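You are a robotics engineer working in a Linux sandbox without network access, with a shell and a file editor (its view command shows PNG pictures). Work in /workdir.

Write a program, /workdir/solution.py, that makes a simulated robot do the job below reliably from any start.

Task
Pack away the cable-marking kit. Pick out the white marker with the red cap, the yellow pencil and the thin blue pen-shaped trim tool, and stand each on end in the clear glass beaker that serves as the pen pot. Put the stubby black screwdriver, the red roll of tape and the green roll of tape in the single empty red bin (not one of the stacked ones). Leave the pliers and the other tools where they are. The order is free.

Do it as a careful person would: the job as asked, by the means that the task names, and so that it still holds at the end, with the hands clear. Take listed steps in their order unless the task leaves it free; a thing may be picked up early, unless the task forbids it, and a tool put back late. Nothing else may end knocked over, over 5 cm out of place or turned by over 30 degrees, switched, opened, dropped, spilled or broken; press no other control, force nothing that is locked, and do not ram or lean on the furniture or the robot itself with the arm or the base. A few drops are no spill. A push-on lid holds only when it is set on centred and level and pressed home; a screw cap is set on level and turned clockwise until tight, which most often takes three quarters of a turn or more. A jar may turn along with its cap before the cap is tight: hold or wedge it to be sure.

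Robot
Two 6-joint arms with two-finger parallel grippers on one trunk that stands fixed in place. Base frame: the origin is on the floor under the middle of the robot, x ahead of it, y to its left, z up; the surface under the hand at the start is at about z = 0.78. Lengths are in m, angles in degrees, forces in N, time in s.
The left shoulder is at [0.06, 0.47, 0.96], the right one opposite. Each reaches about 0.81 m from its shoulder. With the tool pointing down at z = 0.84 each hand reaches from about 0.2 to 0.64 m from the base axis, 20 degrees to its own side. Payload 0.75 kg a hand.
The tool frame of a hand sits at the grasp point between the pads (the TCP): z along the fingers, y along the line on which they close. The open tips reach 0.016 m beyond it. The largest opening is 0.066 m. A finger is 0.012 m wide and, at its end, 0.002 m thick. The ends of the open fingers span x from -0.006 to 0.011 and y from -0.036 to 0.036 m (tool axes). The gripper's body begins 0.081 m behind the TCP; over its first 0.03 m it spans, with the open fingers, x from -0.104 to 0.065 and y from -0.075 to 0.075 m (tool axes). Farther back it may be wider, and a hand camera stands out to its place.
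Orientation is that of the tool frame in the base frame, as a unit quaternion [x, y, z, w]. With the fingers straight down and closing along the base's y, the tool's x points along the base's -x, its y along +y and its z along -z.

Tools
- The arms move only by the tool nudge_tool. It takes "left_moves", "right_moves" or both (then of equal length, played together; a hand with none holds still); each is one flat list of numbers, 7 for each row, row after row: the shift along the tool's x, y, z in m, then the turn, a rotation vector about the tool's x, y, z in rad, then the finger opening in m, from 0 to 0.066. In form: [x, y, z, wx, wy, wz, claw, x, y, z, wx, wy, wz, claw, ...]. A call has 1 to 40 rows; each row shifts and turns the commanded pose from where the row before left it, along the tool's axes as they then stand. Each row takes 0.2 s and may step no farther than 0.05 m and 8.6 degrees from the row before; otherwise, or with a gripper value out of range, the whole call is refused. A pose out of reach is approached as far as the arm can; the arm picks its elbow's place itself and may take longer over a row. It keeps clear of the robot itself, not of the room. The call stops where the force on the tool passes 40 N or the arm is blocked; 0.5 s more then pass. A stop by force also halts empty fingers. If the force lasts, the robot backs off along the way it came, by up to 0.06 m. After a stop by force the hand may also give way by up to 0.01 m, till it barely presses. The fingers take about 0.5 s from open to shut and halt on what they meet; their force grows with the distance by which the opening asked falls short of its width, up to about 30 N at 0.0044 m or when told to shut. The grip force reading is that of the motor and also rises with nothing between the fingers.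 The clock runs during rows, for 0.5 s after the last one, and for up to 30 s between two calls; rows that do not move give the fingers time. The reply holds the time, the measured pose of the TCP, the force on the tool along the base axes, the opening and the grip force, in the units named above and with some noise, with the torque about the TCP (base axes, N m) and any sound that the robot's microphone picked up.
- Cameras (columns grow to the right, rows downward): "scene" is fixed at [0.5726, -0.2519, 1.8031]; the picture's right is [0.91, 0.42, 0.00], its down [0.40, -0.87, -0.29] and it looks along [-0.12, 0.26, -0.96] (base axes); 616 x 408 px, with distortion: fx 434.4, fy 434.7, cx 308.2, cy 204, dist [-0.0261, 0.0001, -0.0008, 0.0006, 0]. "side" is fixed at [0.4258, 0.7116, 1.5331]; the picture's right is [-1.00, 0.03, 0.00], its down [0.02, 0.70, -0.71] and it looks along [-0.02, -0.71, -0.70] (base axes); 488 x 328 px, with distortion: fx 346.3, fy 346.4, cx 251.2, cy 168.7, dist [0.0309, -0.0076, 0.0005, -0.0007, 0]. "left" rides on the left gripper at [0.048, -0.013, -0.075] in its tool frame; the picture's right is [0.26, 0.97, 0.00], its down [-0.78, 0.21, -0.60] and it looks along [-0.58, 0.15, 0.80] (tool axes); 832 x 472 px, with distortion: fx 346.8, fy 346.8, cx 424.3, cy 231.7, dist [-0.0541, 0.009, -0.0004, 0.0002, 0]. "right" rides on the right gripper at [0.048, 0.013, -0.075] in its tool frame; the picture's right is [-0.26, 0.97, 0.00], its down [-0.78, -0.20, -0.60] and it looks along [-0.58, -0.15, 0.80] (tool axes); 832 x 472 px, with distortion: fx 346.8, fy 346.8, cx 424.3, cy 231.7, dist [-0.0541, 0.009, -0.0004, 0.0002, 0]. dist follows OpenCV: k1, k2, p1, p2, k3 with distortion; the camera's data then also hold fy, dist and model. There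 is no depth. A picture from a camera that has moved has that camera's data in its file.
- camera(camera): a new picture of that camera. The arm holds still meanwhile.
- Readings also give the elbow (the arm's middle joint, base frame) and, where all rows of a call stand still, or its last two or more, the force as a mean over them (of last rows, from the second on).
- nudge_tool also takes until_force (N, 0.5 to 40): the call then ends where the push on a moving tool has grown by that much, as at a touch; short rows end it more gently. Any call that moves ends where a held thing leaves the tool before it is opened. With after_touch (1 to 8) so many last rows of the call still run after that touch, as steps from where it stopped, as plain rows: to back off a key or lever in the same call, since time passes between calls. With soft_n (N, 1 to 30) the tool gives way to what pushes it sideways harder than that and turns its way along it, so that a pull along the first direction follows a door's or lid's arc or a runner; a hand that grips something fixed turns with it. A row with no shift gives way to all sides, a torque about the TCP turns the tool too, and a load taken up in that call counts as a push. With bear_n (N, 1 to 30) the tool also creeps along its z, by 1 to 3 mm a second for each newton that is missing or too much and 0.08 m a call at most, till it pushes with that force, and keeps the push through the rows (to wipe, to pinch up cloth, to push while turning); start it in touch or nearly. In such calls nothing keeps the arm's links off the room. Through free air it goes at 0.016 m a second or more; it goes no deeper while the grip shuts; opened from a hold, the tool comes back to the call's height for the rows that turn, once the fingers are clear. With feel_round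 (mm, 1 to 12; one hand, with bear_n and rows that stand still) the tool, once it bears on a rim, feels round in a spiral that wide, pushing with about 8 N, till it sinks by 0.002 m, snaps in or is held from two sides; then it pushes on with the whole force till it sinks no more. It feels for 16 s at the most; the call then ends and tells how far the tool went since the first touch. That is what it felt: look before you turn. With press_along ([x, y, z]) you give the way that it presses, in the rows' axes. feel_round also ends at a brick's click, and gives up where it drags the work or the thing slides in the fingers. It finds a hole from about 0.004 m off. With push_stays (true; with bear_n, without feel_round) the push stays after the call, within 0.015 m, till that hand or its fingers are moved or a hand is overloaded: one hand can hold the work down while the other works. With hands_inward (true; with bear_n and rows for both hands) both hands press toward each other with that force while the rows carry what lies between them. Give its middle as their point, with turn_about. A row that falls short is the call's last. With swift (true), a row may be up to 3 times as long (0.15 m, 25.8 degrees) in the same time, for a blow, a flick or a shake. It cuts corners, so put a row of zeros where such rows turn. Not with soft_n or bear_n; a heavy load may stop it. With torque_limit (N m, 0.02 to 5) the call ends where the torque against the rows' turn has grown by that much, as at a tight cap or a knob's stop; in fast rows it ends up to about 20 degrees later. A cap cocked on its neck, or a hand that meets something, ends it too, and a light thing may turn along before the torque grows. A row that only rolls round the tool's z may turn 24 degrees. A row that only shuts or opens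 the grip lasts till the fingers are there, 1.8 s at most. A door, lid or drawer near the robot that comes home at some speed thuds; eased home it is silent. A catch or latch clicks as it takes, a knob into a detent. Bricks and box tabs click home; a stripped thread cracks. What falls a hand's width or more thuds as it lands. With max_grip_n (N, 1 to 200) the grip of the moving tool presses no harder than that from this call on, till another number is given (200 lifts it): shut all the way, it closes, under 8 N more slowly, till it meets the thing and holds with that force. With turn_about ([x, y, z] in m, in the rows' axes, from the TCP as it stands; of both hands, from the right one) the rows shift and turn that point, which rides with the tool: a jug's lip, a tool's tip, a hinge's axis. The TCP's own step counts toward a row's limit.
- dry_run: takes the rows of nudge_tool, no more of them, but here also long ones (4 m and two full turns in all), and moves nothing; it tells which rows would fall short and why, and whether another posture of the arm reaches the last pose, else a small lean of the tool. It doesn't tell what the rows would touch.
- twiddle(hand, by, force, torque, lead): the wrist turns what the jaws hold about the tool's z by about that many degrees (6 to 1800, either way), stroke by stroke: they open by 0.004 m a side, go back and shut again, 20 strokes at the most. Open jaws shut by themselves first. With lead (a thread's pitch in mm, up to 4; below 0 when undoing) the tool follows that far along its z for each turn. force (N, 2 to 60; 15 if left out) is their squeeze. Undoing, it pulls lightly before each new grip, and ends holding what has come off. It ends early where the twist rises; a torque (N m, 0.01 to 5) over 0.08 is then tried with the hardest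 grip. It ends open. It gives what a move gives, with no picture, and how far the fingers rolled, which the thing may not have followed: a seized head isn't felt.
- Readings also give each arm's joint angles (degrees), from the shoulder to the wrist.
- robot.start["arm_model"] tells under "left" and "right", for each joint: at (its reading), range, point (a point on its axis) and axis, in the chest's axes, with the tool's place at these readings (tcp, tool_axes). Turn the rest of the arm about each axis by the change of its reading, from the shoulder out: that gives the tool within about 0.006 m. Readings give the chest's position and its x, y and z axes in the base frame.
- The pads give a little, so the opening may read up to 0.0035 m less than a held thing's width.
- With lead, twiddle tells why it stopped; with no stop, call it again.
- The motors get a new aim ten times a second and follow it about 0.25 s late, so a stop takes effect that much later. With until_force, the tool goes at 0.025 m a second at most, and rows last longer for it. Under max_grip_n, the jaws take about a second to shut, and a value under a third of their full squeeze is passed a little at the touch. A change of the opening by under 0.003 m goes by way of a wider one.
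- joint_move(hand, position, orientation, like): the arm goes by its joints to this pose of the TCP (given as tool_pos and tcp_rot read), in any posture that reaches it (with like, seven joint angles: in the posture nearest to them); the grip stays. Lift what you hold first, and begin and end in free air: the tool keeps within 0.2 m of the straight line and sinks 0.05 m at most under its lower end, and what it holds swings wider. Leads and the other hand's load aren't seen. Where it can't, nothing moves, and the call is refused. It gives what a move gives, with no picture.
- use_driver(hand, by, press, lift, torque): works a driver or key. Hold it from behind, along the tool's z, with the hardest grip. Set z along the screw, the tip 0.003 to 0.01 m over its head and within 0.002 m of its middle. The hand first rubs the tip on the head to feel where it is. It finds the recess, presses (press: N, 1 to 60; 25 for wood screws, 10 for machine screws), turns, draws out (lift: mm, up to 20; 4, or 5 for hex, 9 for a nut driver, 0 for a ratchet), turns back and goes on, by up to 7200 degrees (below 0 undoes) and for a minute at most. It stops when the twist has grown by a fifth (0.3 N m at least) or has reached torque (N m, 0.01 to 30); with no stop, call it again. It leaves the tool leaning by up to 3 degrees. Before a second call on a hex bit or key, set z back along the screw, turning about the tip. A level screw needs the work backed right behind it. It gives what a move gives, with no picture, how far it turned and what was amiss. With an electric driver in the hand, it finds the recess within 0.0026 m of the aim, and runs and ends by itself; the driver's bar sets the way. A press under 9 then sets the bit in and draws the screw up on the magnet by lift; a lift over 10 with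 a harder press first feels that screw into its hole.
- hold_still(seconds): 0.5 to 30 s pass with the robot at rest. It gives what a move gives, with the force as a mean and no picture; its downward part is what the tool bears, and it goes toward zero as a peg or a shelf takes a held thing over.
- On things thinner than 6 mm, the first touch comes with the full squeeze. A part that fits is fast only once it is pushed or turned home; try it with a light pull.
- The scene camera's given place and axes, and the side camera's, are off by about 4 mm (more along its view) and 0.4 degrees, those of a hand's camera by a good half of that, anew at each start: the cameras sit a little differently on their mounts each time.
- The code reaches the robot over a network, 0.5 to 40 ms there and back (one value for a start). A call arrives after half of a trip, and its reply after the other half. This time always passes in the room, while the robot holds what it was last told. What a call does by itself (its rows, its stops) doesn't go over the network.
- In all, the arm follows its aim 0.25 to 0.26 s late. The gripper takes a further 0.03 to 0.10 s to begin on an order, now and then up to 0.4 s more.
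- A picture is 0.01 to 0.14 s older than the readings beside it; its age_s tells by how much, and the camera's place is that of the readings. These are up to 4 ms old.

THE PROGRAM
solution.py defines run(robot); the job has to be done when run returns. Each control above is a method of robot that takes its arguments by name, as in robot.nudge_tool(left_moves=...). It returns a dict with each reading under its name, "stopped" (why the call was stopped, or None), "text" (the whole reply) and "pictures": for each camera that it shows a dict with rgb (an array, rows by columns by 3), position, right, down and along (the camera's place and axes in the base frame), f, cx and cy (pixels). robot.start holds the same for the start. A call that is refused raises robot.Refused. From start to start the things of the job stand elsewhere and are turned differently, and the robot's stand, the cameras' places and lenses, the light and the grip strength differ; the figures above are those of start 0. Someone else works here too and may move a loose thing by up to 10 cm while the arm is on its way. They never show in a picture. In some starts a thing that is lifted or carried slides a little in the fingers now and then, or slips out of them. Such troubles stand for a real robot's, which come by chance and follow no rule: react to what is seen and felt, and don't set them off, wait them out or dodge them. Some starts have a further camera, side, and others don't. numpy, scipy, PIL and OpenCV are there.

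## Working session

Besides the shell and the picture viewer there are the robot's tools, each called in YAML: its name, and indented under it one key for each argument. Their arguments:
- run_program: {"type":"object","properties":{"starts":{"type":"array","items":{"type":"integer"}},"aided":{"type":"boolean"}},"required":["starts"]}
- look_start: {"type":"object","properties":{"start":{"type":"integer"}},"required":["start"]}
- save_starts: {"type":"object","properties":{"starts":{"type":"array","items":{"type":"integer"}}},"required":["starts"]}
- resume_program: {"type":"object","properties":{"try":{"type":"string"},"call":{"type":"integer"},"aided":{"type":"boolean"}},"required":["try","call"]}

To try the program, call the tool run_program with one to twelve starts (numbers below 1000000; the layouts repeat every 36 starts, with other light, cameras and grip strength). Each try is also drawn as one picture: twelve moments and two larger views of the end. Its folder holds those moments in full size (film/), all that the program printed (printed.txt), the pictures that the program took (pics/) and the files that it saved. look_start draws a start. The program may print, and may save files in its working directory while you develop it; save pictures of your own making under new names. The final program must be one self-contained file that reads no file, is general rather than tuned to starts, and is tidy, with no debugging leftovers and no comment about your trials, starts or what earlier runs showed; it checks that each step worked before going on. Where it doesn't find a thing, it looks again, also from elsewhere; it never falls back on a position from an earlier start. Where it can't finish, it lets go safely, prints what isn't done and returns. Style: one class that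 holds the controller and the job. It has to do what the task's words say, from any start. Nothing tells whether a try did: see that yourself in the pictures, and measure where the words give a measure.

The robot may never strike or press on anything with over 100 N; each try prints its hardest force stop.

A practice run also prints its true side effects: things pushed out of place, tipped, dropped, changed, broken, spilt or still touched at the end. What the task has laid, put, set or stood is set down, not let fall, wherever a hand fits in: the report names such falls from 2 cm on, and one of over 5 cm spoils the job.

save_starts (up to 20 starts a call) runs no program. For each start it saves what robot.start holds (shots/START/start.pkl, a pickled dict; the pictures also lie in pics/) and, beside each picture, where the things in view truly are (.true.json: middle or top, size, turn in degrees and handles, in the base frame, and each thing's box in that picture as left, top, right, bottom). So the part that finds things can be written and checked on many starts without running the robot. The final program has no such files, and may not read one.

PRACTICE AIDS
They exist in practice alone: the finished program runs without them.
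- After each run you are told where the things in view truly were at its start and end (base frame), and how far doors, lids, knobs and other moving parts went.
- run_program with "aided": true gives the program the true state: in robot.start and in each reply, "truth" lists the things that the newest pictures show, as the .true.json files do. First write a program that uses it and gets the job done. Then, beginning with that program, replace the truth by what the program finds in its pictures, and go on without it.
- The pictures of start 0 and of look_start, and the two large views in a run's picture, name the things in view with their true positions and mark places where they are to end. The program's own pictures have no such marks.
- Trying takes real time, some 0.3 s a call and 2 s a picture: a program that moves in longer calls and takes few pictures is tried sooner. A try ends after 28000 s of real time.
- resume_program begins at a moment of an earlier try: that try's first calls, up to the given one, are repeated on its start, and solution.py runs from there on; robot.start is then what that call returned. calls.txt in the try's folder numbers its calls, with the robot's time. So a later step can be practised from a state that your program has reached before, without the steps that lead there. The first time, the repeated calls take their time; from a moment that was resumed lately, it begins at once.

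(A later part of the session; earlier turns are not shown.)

```bash
cd /workdir && ls && wc -l src/*.py && cat src/a_geom.py src/b_things.py
```

```text
dev
pics
runs
shots
solution.py
src
start0
view
  133 src/a_geom.py
  158 src/b_things.py
  313 src/c_vision.py
  141 src/d_plan.py
  565 src/e_job.py
 1310 total
"""Packs away the cable-marking kit: three pens into the beaker, two tapes and a screwdriver into the bin.

All places are kept in the frame of the scene camera. Hand pictures are matched to the wood grain
that this camera sees, which tells where a hand truly is and so calibrates each arm as it works.
"""
from functools import lru_cache
from itertools import product
from types import SimpleNamespace as Record

import cv2
import numpy as np
from scipy.optimize import least_squares
from scipy.spatial import cKDTree
from scipy.spatial.transform import Rotation

rad = np.radians
TABLE = 0.78
UP = np.array([0.0, 0.0, 1.0])
SIDES = ("left", "right")
OPEN = 0.066


class Trouble(Exception):
    """A step did not work and has to be tried afresh."""


# ---------------------------------------------------------------- arm

MIRROR = {"left": -1, "right": 1}
SHOULDER = {side: np.array([0.06, -0.47 * MIRROR[side], 0.96]) for side in SIDES}
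UPPER_ARM, FOREARM, HAND = np.array([0.0596, 0.0, 0.3]), 0.3, 0.1997
LOWEST_JOINTS = rad([-165, -95, 33, -160, -95, -168])
HIGHEST_JOINTS = rad([165, 66, 160, 160, 115, 168])


def rot(axis, angle):
    """Rotation matrix (or a stack of them) about axis 0, 1 or 2."""
    i, j = (axis + 1) % 3, (axis + 2) % 3
    matrix = np.zeros(np.shape(angle) + (3, 3))
    matrix[..., axis, axis] = 1
    matrix[..., i, i] = matrix[..., j, j] = np.cos(angle)
    matrix[..., j, i] = np.sin(angle)
    matrix[..., i, j] = -matrix[..., j, i]
    return matrix


def turn(vector):
    return Rotation.from_rotvec(vector).as_matrix()


def turn_of(matrix):
    return Rotation.from_matrix(matrix).as_rotvec()


def wrap(angle):
    return (angle + np.pi) % (2 * np.pi) - np.pi


def unit(vector):
    return vector / np.linalg.norm(vector, axis=-1, keepdims=True)


def bearing(vector):
    return np.arctan2(vector[..., 1], vector[..., 0])


def heading(angle):
    return np.stack([np.cos(angle), np.sin(angle), np.zeros_like(angle)], -1)


def pointing(azimuth, tilt=0.0, roll=0.0):
    """Tool axes with the fingers tilted from straight down toward an azimuth, then rolled."""
    return rot(2, azimuth) @ rot(1, np.pi - tilt) @ rot(2, roll)


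def links(side, q):
    """Elbow, wrist, TCP and tool axes at six joint angles."""
    mirror = MIRROR[side]
    waist = rot(2, mirror * q[0])
    elbow = SHOULDER[side] + waist @ rot(1, q[1]) @ UPPER_ARM
    forearm = waist @ rot(1, q[1] + q[2])
    wrist = elbow + FOREARM * forearm[:, 2]
    axes = forearm @ rot(2, mirror * q[3]) @ rot(1, q[4]) @ rot(2, mirror * q[5])
    return elbow, wrist, wrist + HAND * axes[:, 2], axes


def joints_for(side, tcp, axes, near=None):
    """Elbow-up joint angles for a tool pose, or None if it is out of reach."""
    mirror, upper = MIRROR[side], np.linalg.norm(UPPER_ARM)
    wrist = tcp - HAND * axes[:, 2] - SHOULDER[side]
    cosine = (wrist @ wrist - upper ** 2 - FOREARM ** 2) / (2 * upper * FOREARM)
    if abs(cosine) > 1:
        return None
    waist, bend, kink = bearing(wrist), np.arccos(cosine), np.arctan2(UPPER_ARM[0], UPPER_ARM[2])
    lean = (np.arctan2(np.hypot(wrist[0], wrist[1]), wrist[2]) - kink
            - np.arctan2(FOREARM * np.sin(bend), upper + FOREARM * cosine))
    rest = (rot(2, waist) @ rot(1, lean + bend + kink)).T @ axes
    twist, roll = bearing(rest[:, 2]), np.arctan2(rest[2, 1], -rest[2, 0])
    pitch = np.arccos(np.clip(rest[2, 2], -1, 1))
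    flip = abs(twist) > rad(115) if near is None else abs(wrap(twist - mirror * near[3])) > np.pi / 2
    if flip:
        twist, pitch, roll = wrap(twist + np.pi), -pitch, wrap(roll + np.pi)
    return np.array([mirror * waist, lean, bend + kink, mirror * twist, pitch, mirror * roll])


def joint_lag(side, q, direction):
    """How far the soft joints come to rest from their command, by gravity and by friction."""
    elbow, wrist, tcp, _ = links(side, q)
    levers = (np.array([elbow, wrist, tcp]) - SHOULDER[side]) @ heading(MIRROR[side] * q[0])
    torque = levers @ [8.7, 8.0, 4.4]
    sag = np.array([0.0, 0.17 * torque + 0.12, 0.38, 0.0, 0.1, 0.0])
    friction = np.array([0.17, 0.75 + 0.055 * torque, 0.45, 0.24, 0.2, 0.16])
    return rad(sag - direction * friction)


@lru_cache(maxsize=None)
def hand_spheres(side, opening):
    """The gripper as spheres (x, y, z, radius) in the tool frame."""
    spheres = []
    depths = [0.014, 0.010, 0.005, 0.0, -0.007, -0.015, -0.024, -0.034, -0.044, -0.054, -0.07]
    for z, sign in product(depths, (-1, 1)):
        radius = np.interp(z, [-0.045, -0.02, 0.0, 0.016], [0.014, 0.0085, 0.004, 0.0015])
        low = np.interp(z, [-0.07, -0.052, 0.016], [-0.022, -0.031, -0.004]) + radius
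        high = np.interp(z, [-0.07, -0.05, -0.035, 0.016], [0.022, 0.032, 0.024, 0.008]) - radius
        for x in np.linspace(low, high, int((high - low) / max(radius, 0.003)) + 2):
            spheres.append((x, sign * (opening / 2 + radius), z, radius))
    for x, y in product(np.linspace(-0.02, 0.012, 3), np.linspace(-0.064, 0.064, 11)):
        spheres.append((x, y, -0.093, 0.015))
    spheres += [(x, 0.013 * MIRROR[side], -0.084, r) for x, r in ((0.052, 0.017), (0.032, 0.01))]
    spheres += [(x, y, -0.117, 0.023) for x, y in product((-0.085, -0.06), (-0.008, 0.008))]
    spheres += [(0.0, 0.0, z, 0.036) for z in (-0.125, -0.15, -0.175, -0.2)]
    return np.array(spheres)


# ---------------------------------------------------------------- shapes of the things

FACING, OUTLINE, ALWAYS = (0.0, 2.0), (-0.28, 0.28), (-2.0, 2.0)
BIN_FLOOR, BEAKER_FLOOR, BEAKER_RIM, BEAKER_RADIUS = 0.006, 0.003, 0.095, 0.0343
TAPE_HEIGHT, TAPE_RADIUS, HOLE_RADIUS = 0.019, 0.031, 0.017


def revolve(profile, step, axis=0):
    """Points and normals on the surface swept by a polyline of (position on the axis, radius)."""
    points, normals = [], []
    for start, end in zip(np.array(profile[:-1]), np.array(profile[1:])):
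        count = max(1, round(np.linalg.norm(end - start) / step))
        along, outward = unit(end - start)
        for share in (np.arange(count) + 0.5) / count:
            position, radius = start + share * (end - start)
            angles = np.linspace(0, 2 * np.pi, 2 * max(3, round(np.pi * radius / step)), endpoint=False)
            ring = heading(angles + 2.4 * len(points))
            points.append(radius * ring + position * UP)
            normals.append(along * ring - outward * UP)
    order = [2, 0, 1] if axis == 0 else [0, 1, 2]
    return np.vstack(points)[:, order], np.vstack(normals)[:, order]


def quad(corners, step):
    """Points on a flat four-cornered face."""
    a, b, c, d = np.array(corners)
    u = np.linspace(0, 1, int(np.linalg.norm(b - a) / step) + 2)[:, None, None]
    v = np.linspace(0, 1, int(np.linalg.norm(d - a) / step) + 2)[None, :, None]
    return ((1 - v) * (a + u * (b - a)) + v * (d + u * (c - d))).reshape(-1, 3)


def outline(points, margin, axis=0):
    """Points and normals that lie a margin off the convex hull, to be used where seen edge-on."""
    normals = np.array([np.cos(lat) * heading(lon) + np.sin(lat) * UP
                        for lat, lon in product(rad(np.arange(-75, 76, 15)), rad(np.arange(0, 360, 15)))])
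    normals = normals[:, [2, 0, 1]] if axis == 0 else normals
    reach = normals @ points.T
    n, p = np.nonzero(reach > reach.max(1, keepdims=True) - 1e-4)
    weight = 1 / np.bincount(p)[p] ** 0.7
    chosen = np.searchsorted(np.cumsum(weight), (np.arange(360) + 0.5) / 360 * weight.sum())
    return points[p[chosen]] + margin * normals[n[chosen]], normals[n[chosen]]


def feature(colour, surface, where=FACING, present=True, weight=1.0):
    """Probe points at which a colour has to be present or absent."""
    points, normals = surface
    order = np.random.default_rng(0).permutation(len(points))
    return Record(colour=colour, points=np.float32(np.c_[points, np.ones(len(points))][order]),
                  planes=np.float32(np.c_[normals, (points * normals).sum(1)][order]),
                  where=where, present=present, weight=weight)


def halo(colour, points, margin, axis=0, weight=1.0):
    return feature(colour, outline(points, margin, axis), OUTLINE, False, weight)


def beads(places, radii):
    """Spheres (x, y, z, radius) along x."""
    return np.c_[places, np.zeros((len(places), 2)), radii * np.ones(len(places))]


def thin_pen(colour):
    """A 0.12 m pen along x with its point at the negative end."""
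    body = revolve([(-0.048, 0), (-0.047, 0.0033), (0.0595, 0.0033), (0.06, 0)], 0.003)[0]
    point = revolve([(-0.06, 0), (-0.048, 0.0033)], 0.002)[0]
    beyond = revolve([(0.064, 0.002), (0.071, 0.001)], 0.002)
    ends = [revolve([(x, 0.0015), (x + 0.005, 0.0015)], 0.002) for x in (-0.047, 0.054, -0.054, 0.061)]
    inner, outer = [tuple(map(np.vstack, zip(*pair))) for pair in (ends[:2], ends[2:])]
    features = [feature(colour, revolve([(-0.046, 0.002), (0.058, 0.002)], 0.005)),
                halo(colour, body, 0.005, weight=2.0),
                feature("wood", outline(body, 0.008), OUTLINE, weight=0.5),
                feature(colour, inner, ALWAYS, weight=0.2),
                feature(colour, outer, ALWAYS, False, 0.2),
                feature("line", revolve([(-0.059, 0.001), (-0.052, 0.003)], 0.002), ALWAYS, weight=0.03),
                feature("line", beyond, ALWAYS, False, 0.03)]
    return Record(kind="pen", colour=colour, rest=0.003, half=0.06, features=features,
                  grips=((0.047, 0.007, 0.0), (-0.038, 0.007, 0.3)), points=np.vstack([body, point]),
                  spheres=beads(np.linspace(-0.057, 0.057, 24), 0.0035))


def marker():
    """Along x with the cap at the positive end."""
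    body = revolve([(-0.0675, 0), (-0.067, 0.0092), (0.067, 0.0092), (0.0675, 0)], 0.003)[0]
    features = [feature("red", revolve([(0.022, 0.008), (0.066, 0.008), (0.0665, 0)], 0.004)),
                feature("white", revolve([(-0.057, 0.007), (0.018, 0.007)], 0.005), weight=0.7),
                feature("red", revolve([(-0.0665, 0), (-0.066, 0.007), (-0.06, 0.007)], 0.003), weight=0.3),
                feature("red", revolve([(-0.057, 0.007), (0.018, 0.007)], 0.005), present=False),
                halo("red", body, 0.004), halo("white", body, 0.004, weight=0.5)]
    return Record(kind="pen", colour="red", rest=0.009, half=0.0675, features=features,
                  grips=((0.048, 0.02, 0.3), (-0.048, 0.018, 0.0)), points=body,
                  spheres=beads(np.linspace(-0.06, 0.06, 16), 0.01))


def screwdriver():
    """Along x, from the thickest part of the handle toward the bit."""
    profile = np.array([(-0.017, 0), (-0.016, 0.01), (-0.01, 0.017), (0.008, 0.017), (0.023, 0.012),
                        (0.033, 0.0125), (0.034, 0)])
    handle = revolve(profile, 0.003)[0]
    shaft = revolve([(0.034, 0.003), (0.069, 0.003), (0.072, 0)], 0.003)[0]
    features = [feature("dark", revolve(profile * 0.93, 0.006)), halo("dark", handle, 0.004),
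                feature("line", revolve([(0.04, 0.001), (0.07, 0.001)], 0.003), weight=0.3),
                feature("wood", outline(handle, 0.012), OUTLINE, weight=0.5),
                feature("orange", revolve([(-0.032, 0.008), (0.05, 0.008)], 0.005), present=False, weight=4.0)]
    spheres = np.vstack([beads([-0.002, 0.006, 0.015, 0.024], [0.017, 0.017, 0.015, 0.013]),
                         beads(np.linspace(0.038, 0.07, 8), 0.003)])
    return Record(kind="screwdriver", colour="dark", rest=0.0165, features=features,
                  grips=((0.002, 0.034, 0.0), (0.052, 0.006, 1.0)), points=np.vstack([handle, shaft]), spheres=spheres)


def tape(colour):
    """Lying flat, about z."""
    top = TAPE_HEIGHT / 2
    body = revolve([(-top, HOLE_RADIUS), (-top, TAPE_RADIUS), (top, TAPE_RADIUS), (top, HOLE_RADIUS),
                    (-top, HOLE_RADIUS)], 0.003, 2)[0]
    features = [feature(colour, revolve([(-top, 0.03), (top, 0.03), (top, 0.021)], 0.005, 2)),
                feature(colour, revolve([(top, 0.0195), (top, 0.016)], 0.002, 2), present=False),
                halo(colour, body, 0.004, 2)]
    spheres = np.array([[*(0.025 * heading(angle) + z * UP), 0.0065]
                        for angle, z in product(rad(np.arange(0, 360, 15)), (-0.003, 0.003))])
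    return Record(kind="tape", colour=colour, rest=top, features=features, points=body, spheres=spheres)


def beaker():
    """Standing on the origin; the glass shows only as the dark lines of its rim and its foot."""
    def ring(height, radius):
        return revolve([(height - 1e-4, radius), (height, radius)], 0.003, 2)
    features = [feature("line", ring(BEAKER_RIM, BEAKER_RADIUS), ALWAYS),
                feature("line", ring(BEAKER_FLOOR, 0.0235), ALWAYS, weight=0.5),
                feature("line", ring(BEAKER_RIM, BEAKER_RADIUS + 0.008), ALWAYS, False, 0.5),
                feature("line", ring(BEAKER_RIM, BEAKER_RADIUS - 0.007), ALWAYS, False, 0.5)]
    wall = revolve([(0, 0.03), (0.01, 0.032), (BEAKER_RIM - 0.004, 0.032), (BEAKER_RIM + 0.002, 0.037)], 0.003, 2)
    return Record(kind="beaker", colour=None, rest=0.0, points=wall[0], features=features)


def parts_bin():
    """Standing on the origin with the low hopper front toward +y."""
    w, back, foot, step, front, rim, lip = 0.0455, -0.09, 0.067, 0.042, 0.094, 0.079, 0.042
    faces = [[(-w, back, 0), (w, back, 0), (w, back, rim), (-w, back, rim)],
             [(-w, foot, 0), (w, foot, 0), (w, front, lip - 0.015), (-w, front, lip - 0.015)],
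             [(-w, front, lip - 0.015), (w, front, lip - 0.015), (w, front, lip), (-w, front, lip)],
             [(-w, back, rim), (w, back, rim), (w, back - 0.005, rim), (-w, back - 0.005, rim)]]
    for x in (-w, w):
        flange = x * 0.053 / w
        faces += [[(x, back, 0), (x, step, 0), (x, step, rim), (x, back, rim)],
                  [(x, step, 0), (x, foot, 0), (x, front, lip), (x, step, rim)],
                  [(x, back, rim), (x, step, rim), (flange, step, rim), (flange, back, rim)]]
    points = np.vstack([quad(face, 0.003) for face in faces])
    inside = points[::41] * [0.9, 0.95, 1]
    features = [feature("red", outline(points, -0.003, 2), OUTLINE), halo("red", points, 0.003, 2),
                feature("red", (inside, 0 * inside), ALWAYS, weight=0.4)]
    return Record(kind="bin", colour="red", rest=0.0, points=points, features=features)


SHAPES = {"bin": parts_bin(), "beaker": beaker(), "marker": marker(), "pencil": thin_pen("yellow"),
          "trim tool": thin_pen("blue"), "red tape": tape("red"), "green tape": tape("green"),
          "screwdriver": screwdriver()}
```

```bash
cd /workdir && cat src/c_vision.py
```

```text
# ---------------------------------------------------------------- pictures

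CELL = 0.0015
COARSE, FINE = (2, 8), (1.2, 5)
GRID = np.float32(np.stack([*np.meshgrid(np.arange(0.17, 0.92, CELL), np.arange(-0.62, 0.62, CELL), indexing="ij"),
                            np.full((500, 827), TABLE)], -1))


def blur(image, sigma):
    return cv2.GaussianBlur(image, (0, 0), sigma)


def masked_blur(image, mask, sigma):
    return blur(image * mask, sigma) / (blur(mask, sigma) + 1e-4)


def disc(size):
    return cv2.getStructuringElement(cv2.MORPH_ELLIPSE, (size, size))


def ramp(value, low, high):
    return np.clip((value - low) / (high - low), 0, 1)


def through_lens(view, right, down, along):
    """Pixel columns and rows of points in the camera's axes; those behind it land outside the picture."""
    k1, k2, p1, p2 = (float(value) for value in view.dist[:4])
    nearness = 1 / np.maximum(along, 1e-3)
    x, y = right * nearness, down * nearness
    r2 = np.minimum(x * x + y * y, 2.5)
    scale = 1 + r2 * (k1 + k2 * r2) + np.clip(2 * p1 * y + 2 * p2 * x, -0.01, 0.01)
    return (x * scale + p2 * r2) * view.fx + view.cx, (y * scale + p1 * r2) * view.fy + view.cy


def project(view, points):
    local = np.float32(view.axes) @ (np.float32(points) - np.float32(view.position)).reshape(-1, 3).T
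    return through_lens(view, *local.reshape(3, *np.shape(points)[:-1]))


def sample(image, pixels):
    return cv2.remap(image, *pixels, cv2.INTER_LINEAR)


def make_view(picture, position, axes, usual_wood):
    """A picture with its camera, and with maps of the colours as they differ from the wood's."""
    view = Record(position=position, axes=axes, fx=float(picture["f"]), fy=float(picture.get("fy", picture["f"])),
                  cx=float(picture["cx"]), cy=float(picture["cy"]), dist=picture.get("dist", np.zeros(5)))
    logs = np.log(np.float32(picture["rgb"]) + 8)
    tones = np.dstack([logs[..., 0] - logs[..., 1], logs[..., 1] - logs[..., 2], logs[..., 1]])
    bench = sample(tones, project(view, GRID[110:430:4, 100:700:4])).reshape(-1, 3)
    bench = bench[np.all((bench > [0.0, 0.05, 4.7]) & (bench < [0.36, 0.42, 6.0]), axis=1)]
    view.wood_tone = np.median(bench, 0) if len(bench) > 60 else usual_wood
    smooth = blur(tones, 0.8) - view.wood_tone
    light = np.ascontiguousarray(smooth[..., 2])
    slope = np.hypot(cv2.Sobel(light, -1, 1, 0), cv2.Sobel(light, -1, 0, 1)) / 8
    view.woody = np.float32((abs(smooth[..., 0]) < 0.13) & (abs(smooth[..., 1]) < 0.11) & (light > -0.45))
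    view.wood = cv2.erode(view.woody * (slope < 0.025), np.ones((3, 3)))
    view.grain = (logs[..., 1] + logs[..., 2]) / 2

    small = cv2.resize(np.dstack([smooth * view.wood[..., None], view.wood]), None, fx=0.125, fy=0.125,
                       interpolation=cv2.INTER_AREA)
    small = blur(small, 4)
    shading = cv2.resize(small[..., :3] / (small[..., 3:] + 0.02), light.shape[::-1])
    rg, gb, light = np.moveaxis(blur(tones, 0.5) - view.wood_tone - shading, 2, 0)
    blueness = blur(np.exp(light - gb) - np.exp(light + rg), 0.7)
    maps = {"red": ramp(rg - 0.7 * np.clip(gb, -0.3, 0), 0.15, 0.5) * ramp(gb - 0.35 * rg, 0.15, 0.0),
            "green": ramp(-rg, 0.15, 0.4) * ramp(gb, -0.05, 0.12),
            "blue": ramp(blueness, 0.04, 0.13) * ramp(-light, 0.2, 0.55) * ramp(-gb, 0.05, 0.18),
            "yellow": (ramp(gb, 0.08, 0.35) * ramp(rg, -0.15, -0.05) * ramp(rg - 0.5 * gb, 0.25, 0.1)
                       * ramp(light, -1.2, -0.8)),
            "white": ramp(-rg - gb, 0.06, 0.18) * ramp(light, -0.45, -0.2),
            "dark": (ramp(-light - 1.5 * np.clip(rg + gb, -0.25, 0), 0.55, 1.0) * ramp(rg, 0.35, 0.15)
                     * ramp(-rg, 0.55, 0.4) * ramp(gb, 0.3, 0.15)),
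            "orange": ramp(rg, 0.15, 0.3) * ramp(gb - 0.35 * rg, 0.0, 0.12),
            "wood": view.woody,
            "line": ramp(cv2.morphologyEx(np.ascontiguousarray(light), cv2.MORPH_BLACKHAT, disc(9)), 0.04, 0.3)}
    view.maps = {colour: np.float32(values) for colour, values in maps.items()}
    view.dull = (np.maximum(maps["dark"], maps["blue"]) > 0.15) & (gb > -0.42)
    view.shown = np.ones_like(view.woody)
    return view


def silhouette(view, points, grow):
    """Mask of the convex hull of some points, grown by so many pixels."""
    mask = np.zeros(view.shown.shape, np.uint8)
    pixels = np.clip(np.stack(project(view, points), -1), -3000, 3000)
    hull = cv2.convexHull(np.int32(np.round(pixels)))
    cv2.fillConvexPoly(mask, hull, 1)
    cv2.polylines(mask, [hull], True, 1, 2 * grow + 1)
    return mask > 0


def agreement(views, features, axes, origins, most=400):
    """How well a shape fits the views in each of many poses (0 to 1), and how much of it shows."""
    hits, seen = np.zeros((2, len(features), len(origins)))
    shown = 0.0
    for view in views:
        eye = np.einsum("hi,hij->hj", view.position - origins, axes)
        eye = np.float32(np.c_[eye, -np.ones(len(eye))] / np.linalg.norm(eye, axis=1, keepdims=True))
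        frames = np.float32(view.axes @ np.dstack([axes, origins - view.position])).transpose(1, 0, 2)
        for i, part in enumerate(features):
            pixels = through_lens(view, *(frames @ part.points[:most].T))
            facing = eye @ part.planes[:most].T
            counted = ramp(np.minimum(facing - part.where[0], part.where[1] - facing), 0.0, 0.15)
            visible = sample(view.shown, pixels) * counted
            value = sample(view.maps[part.colour], pixels)
            hits[i] += (visible * (value if part.present else 1 - value)).sum(1)
            seen[i] += visible.sum(1)
            if i == 0:
                shown = np.maximum(shown, visible.sum(1) / (counted.sum(1) + 1e-6))
    weights = np.array([part.weight for part in features])
    return np.exp(weights @ np.log(0.04 + 0.96 * (hits + 0.25) / (seen + 0.5)) / 2), shown


def best_fit(views, features, pose_of, seeds, steps):
    """Searches the parameters of a pose, first among seeds and then around the best of them."""
    def merit(params, parts=None, most=400):
        score, shown = agreement(views, features[:parts], *pose_of(params), most)
        return score * ramp(shown, 0.15, 0.3)

    steps = np.array(steps)
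    for parts, most, keep in ((2, 24, 2500), (None, 48, 2500)):
        rough = [merit(seeds[i:i + 8000], parts, most) for i in range(0, len(seeds), 8000)]
        seeds = seeds[np.argsort(-np.concatenate(rough))[:keep]]
    leaders = []
    while len(seeds) and len(leaders) < 12:
        leaders.append(seeds[0])
        seeds = seeds[np.any(abs(seeds - seeds[0]) > 4 * steps, axis=1)]
    leaders = np.array(leaders)
    pattern = np.unique(np.array(list(product((0, -1, 1), repeat=len(steps)))) * steps, axis=0)
    pattern = pattern[np.argsort(np.count_nonzero(pattern, axis=1), kind="stable")]
    for scale, keep in ((1, 12), (1, 8), (1, 6), (0.5, 4), (0.5, 4), (0.5, 2), (0.25, 2), (0.25, 1), (0.12, 1),
                        (0.12, 1)):
        trials = leaders[:, None] + scale * pattern
        merits = merit(trials.reshape(-1, len(steps))).reshape(len(leaders), -1)
        leaders = trials[np.arange(len(leaders)), merits.argmax(1)][np.argsort(-merits.max(1))[:keep]]
    axes, origins = pose_of(leaders)
    return Record(params=leaders[0], axes=axes[0], origin=origins[0], score=float(merits.max()),
                  shown=float(agreement(views, features, axes, origins)[1][0]))


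def find_lying(views, shape, features, height, centre, radius):
    """Looks for a thing that lies level at a height, within a radius of a place."""
    spots = GRID[::8, ::8].copy() if shape.kind == "bin" else GRID[::3, ::3].copy()
    spots[..., 2] = height + {"tape": TAPE_HEIGHT / 2, "bin": 0.04}.get(shape.kind, 0.0)
    anchors = {"pen": (0.044,) if shape.colour == "red" else (-0.03, 0.04)}.get(shape.kind, (0.0,))
    keep = np.linalg.norm(spots[..., :2] - centre[:2], axis=-1) < radius + max(anchors) + 0.005
    if shape.colour:
        coloured = np.max([sample(view.maps[shape.colour] * view.shown, project(view, spots)) for view in views], 0)
        keep &= (cv2.dilate(coloured, disc(13)) if shape.kind == "tape" else coloured) > 0.3
    spots = np.vstack([spots[keep, :2], centre[:2]])
    yaws = rad(np.arange(0, 360, {"pen": 6, "screwdriver": 20, "bin": 12}.get(shape.kind, 360)))
    seeds = np.c_[np.repeat(spots, len(yaws), 0), np.tile(yaws, len(spots))]
    seeds = np.vstack([seeds - anchor * heading(seeds[:, 2]) for anchor in anchors])

    def pose_of(params):
        return rot(2, params[:, 2]), np.c_[params[:, :2], np.full(len(params), height)]

    steps = {"pen": (0.002, 0.002, 0.035), "screwdriver": (0.002, 0.002, 0.1),
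             "bin": (0.004, 0.004, 0.06)}.get(shape.kind, (0.002, 0.002, 0.0))
    fits = [best_fit(views, features, pose_of, seeds, steps)]
    if shape.kind in ("pen", "bin"):
        along = fits[0].axes[:, 0 if shape.kind == "pen" else 1]
        for flip in (0, np.pi):
            seeds = fits[0].params + flip * UP + np.linspace(-0.016, 0.016, 9)[:, None] * along
            fits.append(best_fit(views, features, pose_of, seeds, steps))
    return max(fits, key=lambda fit: fit.score)


def find_leaning(views, shape, foot):
    """Looks for a pen that stands on the floor of a beaker and leans on its rim."""
    radius = shape.spheres[0, 3]

    def pose_of(params):
        spread = np.maximum(np.linalg.norm(params[:, :2], axis=1, keepdims=True) / (0.032 - radius), 1)
        bottom = foot + np.c_[params[:, :2] / spread, np.full(len(params), BEAKER_FLOOR + radius / 3)]
        upward = unit(foot + BEAKER_RIM * UP + (0.033 - radius) * heading(params[:, 2]) - bottom)
        along, across = upward * params[:, 3:], heading(bearing(upward) + np.pi / 2)
        return np.dstack([along, across, np.cross(along, across)]), bottom + shape.half * upward

    places = np.arange(-0.03, 0.031, 0.005)
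    seeds = np.array([seed for seed in product(places, places, rad(np.arange(0, 360, 10)), (-1, 1))
                      if np.hypot(*seed[:2]) < 0.034 - radius])
    return best_fit(views, off_table(shape), pose_of, seeds, (0.002, 0.002, 0.07, 0.0))


def find_held(views, shape, tcp, axes, hold):
    """Looks for a thing between the fingers, where it may have slid or swung; gives its pose in the tool frame."""
    def hold_of(params):
        swing, pinch = rot(1, params[:, 2]), np.array([0.002, 0.0, 0.01])
        return swing @ hold.axes, pinch + swing @ (hold.origin - pinch) + params[:, [0, 0, 1]] * [1, 0, 1]

    def pose_of(params):
        held_axes, held_origins = hold_of(params)
        return axes @ held_axes, tcp + (held_origins + params[:, 3:] * [0, 1, 0]) @ axes.T

    seeds = np.array(list(product(np.arange(-0.02, 0.021, 0.004), np.arange(-0.008, 0.009, 0.004),
                                  rad(np.arange(-60, 61, 3)), (0.0,))))
    fit = best_fit(views, off_table(shape), pose_of, seeds, (0.002, 0.002, 0.025, 0.0))
    (fit.axes,), (fit.origin,) = hold_of(fit.params[None])
    return fit


def off_table(shape, in_bin=False):
    """The features of a shape that do not need the table behind it."""
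    return [part for part in shape.features if part.colour not in ("wood", "line")
            and not (in_bin and part.colour == "red" and part.where == OUTLINE)]


def relief(grain, mask, fine, coarse):
    """The wood grain between two scales, at an even contrast."""
    band = masked_blur(grain, mask, fine) - masked_blur(grain, mask, coarse)
    return np.clip(band / np.sqrt(masked_blur(band * band, mask, 8) + 4e-6), -2.5, 2.5) * mask


def match_grain(view, reference, pivot, search):
    """True place and axes of a hand camera and their information matrix, or None if no match is found."""
    grain = masked_blur(view.grain, view.wood, 1.0)
    reach = max(1.8 * (view.position[2] - TABLE), 0.25)

    def moved(motion):
        spin = turn(motion[3:])
        return Record(**{**vars(view), "position": spin @ (view.position - pivot) + pivot + motion[:3],
                         "axes": view.axes @ spin.T})

    def flatten(motion, grid):
        camera = moved(motion)
        pixels = project(camera, grid)
        near = np.linalg.norm(grid - np.float32(camera.position), axis=-1) < reach
        return sample(grain, pixels), np.float32(near & (sample(view.wood, pixels) > 0.9))

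    rows, columns = np.nonzero(flatten(np.zeros(6), GRID[::4, ::4])[1])
    if len(rows) < 150:
        return None
    window = np.s_[max(rows.min() * 4 - 16, 0):rows.max() * 4 + 16,
                   max(columns.min() * 4 - 16, 0):columns.max() * 4 + 16]
    grid, prior = GRID[window], np.diag([0.015 ** -2] * 3 + [0.1 ** -2] * 3)

    def refine(motion, scales):
        wanted = reference.relief[scales][window]
        for _ in range(15):
            flat, mask = flatten(motion, grid)
            seen = relief(flat, mask, *scales)
            both = cv2.erode(mask * reference.wood[window], np.ones((3, 3))) > 0
            if both.sum() < 2000:
                return Record(motion=motion, likeness=0.0)
            slope = np.stack([cv2.Sobel(wanted + seen, -1, *order)[both] for order in ((0, 1), (1, 0))], 1)
            rays = grid[both] - moved(motion).position
            slope = np.c_[slope, -(slope * rays[:, :2]).sum(1) / rays[:, 2]] / (16 * CELL)
            jacobian = np.c_[slope, np.cross(grid[both] - pivot - motion[:3], slope)]
            misfit = (seen - wanted)[both]
            weighted = jacobian.T / (30 * (1 + misfit ** 2))
            step = 1.5 * np.linalg.solve(weighted @ jacobian + prior, weighted @ misfit - prior @ motion)
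            motion = np.r_[motion[:3] + step[:3], turn_of(turn(step[3:]) @ turn(motion[3:]))]
            if abs(step[:3]).max() < 1e-4 and abs(step[3:]).max() < 5e-4:
                break
        return Record(motion=motion, likeness=np.corrcoef(seen[both], wanted[both])[0, 1],
                      information=weighted @ jacobian)

    def guesses():
        wanted = cv2.copyMakeBorder(reference.relief[COARSE][window], 40, 40, 40, 40, cv2.BORDER_CONSTANT)
        found = []
        for yaw, tip in product(range(-9, 10, 3), ((0, 0), (4, 0), (-4, 0), (0, 4), (0, -4))):
            motion = np.r_[0, 0, 0, rad(tip), rad(yaw)]
            flat, mask = flatten(motion, grid)
            likeness = cv2.matchTemplate(wanted, relief(flat, mask, *COARSE), cv2.TM_CCORR) / (mask.sum() + 1)
            motion[:2] = (np.array(np.unravel_index(likeness.argmax(), likeness.shape)) - 40) * CELL
            found.append((likeness.max(), motion))
        return [motion for _, motion in sorted(found, key=lambda entry: -entry[0])[:4]]

    for guess in guesses() if search else [np.zeros(6)]:
        match = refine(refine(guess, COARSE).motion, FINE)
        if match.likeness > 0.68:
            camera = moved(match.motion)
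            return Record(position=camera.position, axes=camera.axes, information=match.information,
                          likeness=match.likeness)
    return None


def grain_reference(view):
    """The table's wood grain as the scene camera sees it, flattened onto the grid."""
    pixels = project(view, GRID)
    wood, grain = np.float32(sample(view.wood * view.shown, pixels) > 0.9), sample(view.grain, pixels)
    return Record(wood=wood, relief={scales: relief(grain, wood, *scales) for scales in (COARSE, FINE)})


def hide(view, spheres):
    """Marks as hidden what is dark within the outline of some spheres (x, y, z, radius) of the robot."""
    near = np.zeros(view.shown.shape, np.uint8)
    depths = (spheres[:, :3] - view.position) @ view.axes[2]
    for u, v, depth, radius in zip(*project(view, spheres[:, :3]), depths, spheres[:, 3]):
        if depth > 0.01 and max(abs(u), abs(v)) < 2000:
            cv2.circle(near, (int(u), int(v)), int(view.fx * radius / depth) + 2, 1, -1)
    view.shown *= 1 - cv2.dilate(near * view.dull, disc(5))


def table_top(view):
    """Grid mask of bare wood, and x of the wood's front edge at each grid column."""
    wood = np.uint8(sample(view.woody * view.shown, project(view, GRID)) > 0.5)
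    middle = abs(GRID[0, :, 1]) < 0.4
    _, labels, stats, _ = cv2.connectedComponentsWithStats(cv2.morphologyEx(wood, cv2.MORPH_OPEN, disc(7)) * middle)
    first = (labels == 1 + stats[1:, cv2.CC_STAT_AREA].argmax()).argmax(0)
    level = middle & (abs(first - np.median(first[middle])) < 10)
    edge = np.polyval(np.polyfit(GRID[0, level, 1], GRID[first[level], 0, 0], 1), GRID[0, :, 1])
    return wood * (GRID[..., 0] > edge), edge


def edging(edge):
    """Spheres that cover the black strip along the table's front."""
    line = np.c_[edge, GRID[0, :, 1:]][::5]
    return np.vstack([np.c_[line - [back, 0, 0], np.full(len(line), 0.008)] for back in (0.01, 0.022, 0.034, 0.046)])
```

```bash
cd /workdir && cat src/d_plan.py
```

```text
# ---------------------------------------------------------------- planning

POOR, HOPELESS = 7.0, 16.0


def placed(points, axes, origin):
    """Points or spheres of a body, carried to its pose."""
    return np.c_[points[:, :3] @ axes.T + origin, points[:, 3:]]


def excess(value, allowed, scale):
    return (max(0.0, value - allowed) / scale) ** 2


def clearance(obstacles, spheres, shifts=((0, 0, 0),)):
    """Least gap between obstacle points and spheres that are moved through some shifts."""
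    centres = spheres[:, :3] + np.array(shifts)[:, None]
    return min((obstacles.query(centres, distance_upper_bound=0.065)[0] - spheres[:, 3]).min(), 0.029)


def crowding(gap, wanted):
    return 4 * excess(wanted, gap, wanted) + excess(0.003, gap, 0.0009)


def cheapest(cost, seeds, steps):
    """Descends from the two best seeds; cost(params, bound) may stop counting at the bound."""
    ranked = [(np.inf, None)] * 2
    for seed in np.array(seeds, float):
        ranked = sorted(ranked + [(cost(seed, ranked[1][0]), seed)], key=lambda entry: entry[0])[:2]
    results = []
    for value, params in ranked:
        for scale, step in product((1, 1, 0.5, 0.5, 0.25), np.diag(steps)):
            for trial in (params + scale * step, params - scale * step):
                trial_value = cost(trial, value)
                if trial_value < value:
                    value, params = trial_value, trial
                    break
        results.append((value, params))
    return min(results, key=lambda entry: entry[0])


def grasp_pose(thing, option):
    """Tool pose, opening and own cost of one way to grasp a thing that lies level."""
    shape = thing.shape
    along, width, cost = option.grip
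    if shape.kind == "tape":
        level = pointing(option.yaw)
        point = thing.origin + along * level[:, 1]
    else:
        level = pointing(bearing(thing.axes[:, 0]) + option.yaw)
        point = thing.origin + along * thing.axes[:, 0]
    pitched = level @ rot(1, option.pitch)
    axes = turn(option.cant * level[:, 0]) @ pitched
    opening = round(min(OPEN, width + 0.02), 3)
    tips = np.array([(x, y * opening / 2, 0.016) for x, y in product((-0.005, 0.005), (-1, 1))]) @ axes[2]
    lowest = thing.origin[2] - shape.rest + (-0.0015 if shape.rest < 0.005 else 0.003)
    tcp = point - 0.002 * axes[:, 0] + axes[:, 2] * (lowest - tips.min() - point[2]) / axes[2, 2]
    around = opening == OPEN
    entry = 0.008 * UP - 0.03 * heading(bearing(axes[:, 2])) if around else 0.022 * UP
    cost += (option.pitch / rad(24 if shape.kind == "pen" else 40)) ** 2
    cost += (option.cant / rad({"pen": 9, "tape": 14}.get(shape.kind, 18))) ** 2
    hold = Record(axes=pitched.T @ thing.axes,
                  origin=axes.T @ (point - tcp) + pitched.T @ (thing.origin - point), width=width)
    return Record(option=option, tcp=tcp, axes=axes, opening=opening, entry=entry, around=around, hold=hold, cost=cost)


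def grasp_options(shape):
    """Where to pinch (place, width, cost), the hand's yaw, and its pitch and cant from upright."""
    if shape.kind == "tape":
        wall, yaws = (TAPE_RADIUS + HOLE_RADIUS) / 2, np.arange(0, 360, 30)
        ways = [*product([(wall, 0.015, 0.0), (-wall, 0.015, 0.0)], yaws, range(-24, 25, 8), (0, -8, 8, -16, 16)),
                *product([(0.0, 2 * TAPE_RADIUS, 2.5)], np.arange(0, 360, 15), range(-55, -19, 5), (0,))]
    else:
        ways = product(shape.grips, (0, 180), range(-40, 41, 8), (0, -7, 7, -14, 14))
    return [Record(grip=grip, yaw=rad(yaw), pitch=rad(pitch), cant=rad(cant)) for grip, yaw, pitch, cant in ways]


def beaker_site(side, shape, hold, pot):
    """Ways to stand a held pen in the beaker: azimuth, lean, its foot's place, and its height over the floor."""
    down = hold.axes[:, 0] * np.sign(hold.axes[:, 0] @ hold.origin)
    foot = hold.origin + shape.half * down
    radius = shape.spheres[0, 3]

    def pose_of(params):
        azimuth, lean, along, across, gap = params
        axes = pointing(azimuth, np.arctan2(abs(down[0]), down[2]) - lean, 0.0 if down[0] > 0 else np.pi)
        spot = pot.origin + along * heading(azimuth) + across * heading(azimuth + np.pi / 2)
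        cost = ((gap / 0.012) ** 2 + excess(0.003, gap, 0.001) + excess(rad(10), lean, rad(12))
                + excess(np.hypot(along, across), 0.028 - radius, 0.002))
        return spot + (BEAKER_FLOOR + gap + radius * abs(np.sin(lean))) * UP - axes @ foot, axes, cost

    outward = bearing(pot.origin - SHOULDER[side])
    seeds = [(outward + rad(swing), rad(10), -0.008, across, 0.012)
             for swing, across in product(range(-60, 61, 15), (0.0, -0.016, 0.016))]
    return Record(pose_of=pose_of, seeds=seeds, steps=(0.15, 0.1, 0.006, 0.005, 0.004), rise=0.115, goal="beaker")


def lying_pose(side, shape, hold, spot, yaw, tilt, gap):
    """Tool pose that holds a thing a gap above a spot, and how far the thing then falls."""
    axes = turn(-tilt * heading(bearing(spot - SHOULDER[side]) + np.pi / 2)) @ rot(2, yaw)
    height = gap - (shape.spheres[:, :3] @ axes[2] - shape.spheres[:, 3]).min()
    tool = axes @ hold.axes.T
    return spot + height * UP - tool @ hold.origin, tool, height - shape.rest


def bin_site(side, shape, hold, box, contents):
    """Ways to lay a held thing in the bin, on its floor or on a tape: place, yaw, tilt and gap."""
    tapes = [thing.origin for thing in contents if thing.shape.kind == "tape"]

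    def pose_of(params):
        across, along, yaw, tilt, gap = params
        spot = box.origin + box.axes @ [across, along, BIN_FLOOR]
        cost = excess(abs(across), 0.025, 0.003) + excess(abs(along + 0.005), 0.06, 0.003) + excess(0.003, gap, 0.001)
        under = [centre for centre in tapes if np.hypot(*(centre - spot)[:2]) < 0.02]
        if under:
            spot[2] = max(centre[2] for centre in under) + TAPE_HEIGHT / 2
            cost += (np.hypot(*(under[-1] - spot)[:2]) / 0.012) ** 2 + len(under) ** 2 * (shape.kind != "tape")
        elif shape.kind == "tape":
            cost += 1.5 * ramp(along, -0.048, -0.02) * (1 - 0.5 * ramp(along, 0.0, 0.025)) * (not tapes)
        tcp, axes, fall = lying_pose(side, shape, hold, spot, yaw, tilt, gap)
        return tcp, axes, cost + min((fall / 0.012) ** 2, abs(fall) / 0.006) + excess(fall, 0.035, 0.003)

    closing = bearing(box.axes[:, 1]) - bearing(hold.axes[1]) + (0 if shape.kind == "tape" else np.pi / 2)
    places = [(0.0, along) for along in (-0.05, -0.02, 0.005, 0.03)]
    places += [((centre - box.origin) @ box.axes)[:2] for centre in tapes]
    seeds = [(*place, closing + flip, rad(tilt), gap) for place, flip, (tilt, gap)
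             in product(places, (0, np.pi), ((0, 0.006), (14, 0.012), (28, 0.018)))]
    return Record(pose_of=pose_of, seeds=seeds, steps=(0.004, 0.007, 0.2, 0.1, 0.005), rise=0.095, goal="bin")


def table_site(side, shape, hold, spots, spot_cost):
    """Ways to lay a held thing on the bare table, to be picked up again: place, yaw and tilt."""
    def pose_of(params):
        spot = np.array([*params[:2], TABLE])
        tcp, axes, fall = lying_pose(side, shape, hold, spot, *params[2:], 0.001)
        return tcp, axes, spot_cost(spot) + (fall / 0.005) ** 2

    seeds = [(*spot[:2], rad(yaw), 0.0) for spot, yaw in product(spots, range(0, 360, 45))]
    return Record(pose_of=pose_of, seeds=seeds, steps=(0.01, 0.01, 0.3, 0.08), rise=0.06, goal="table")
```

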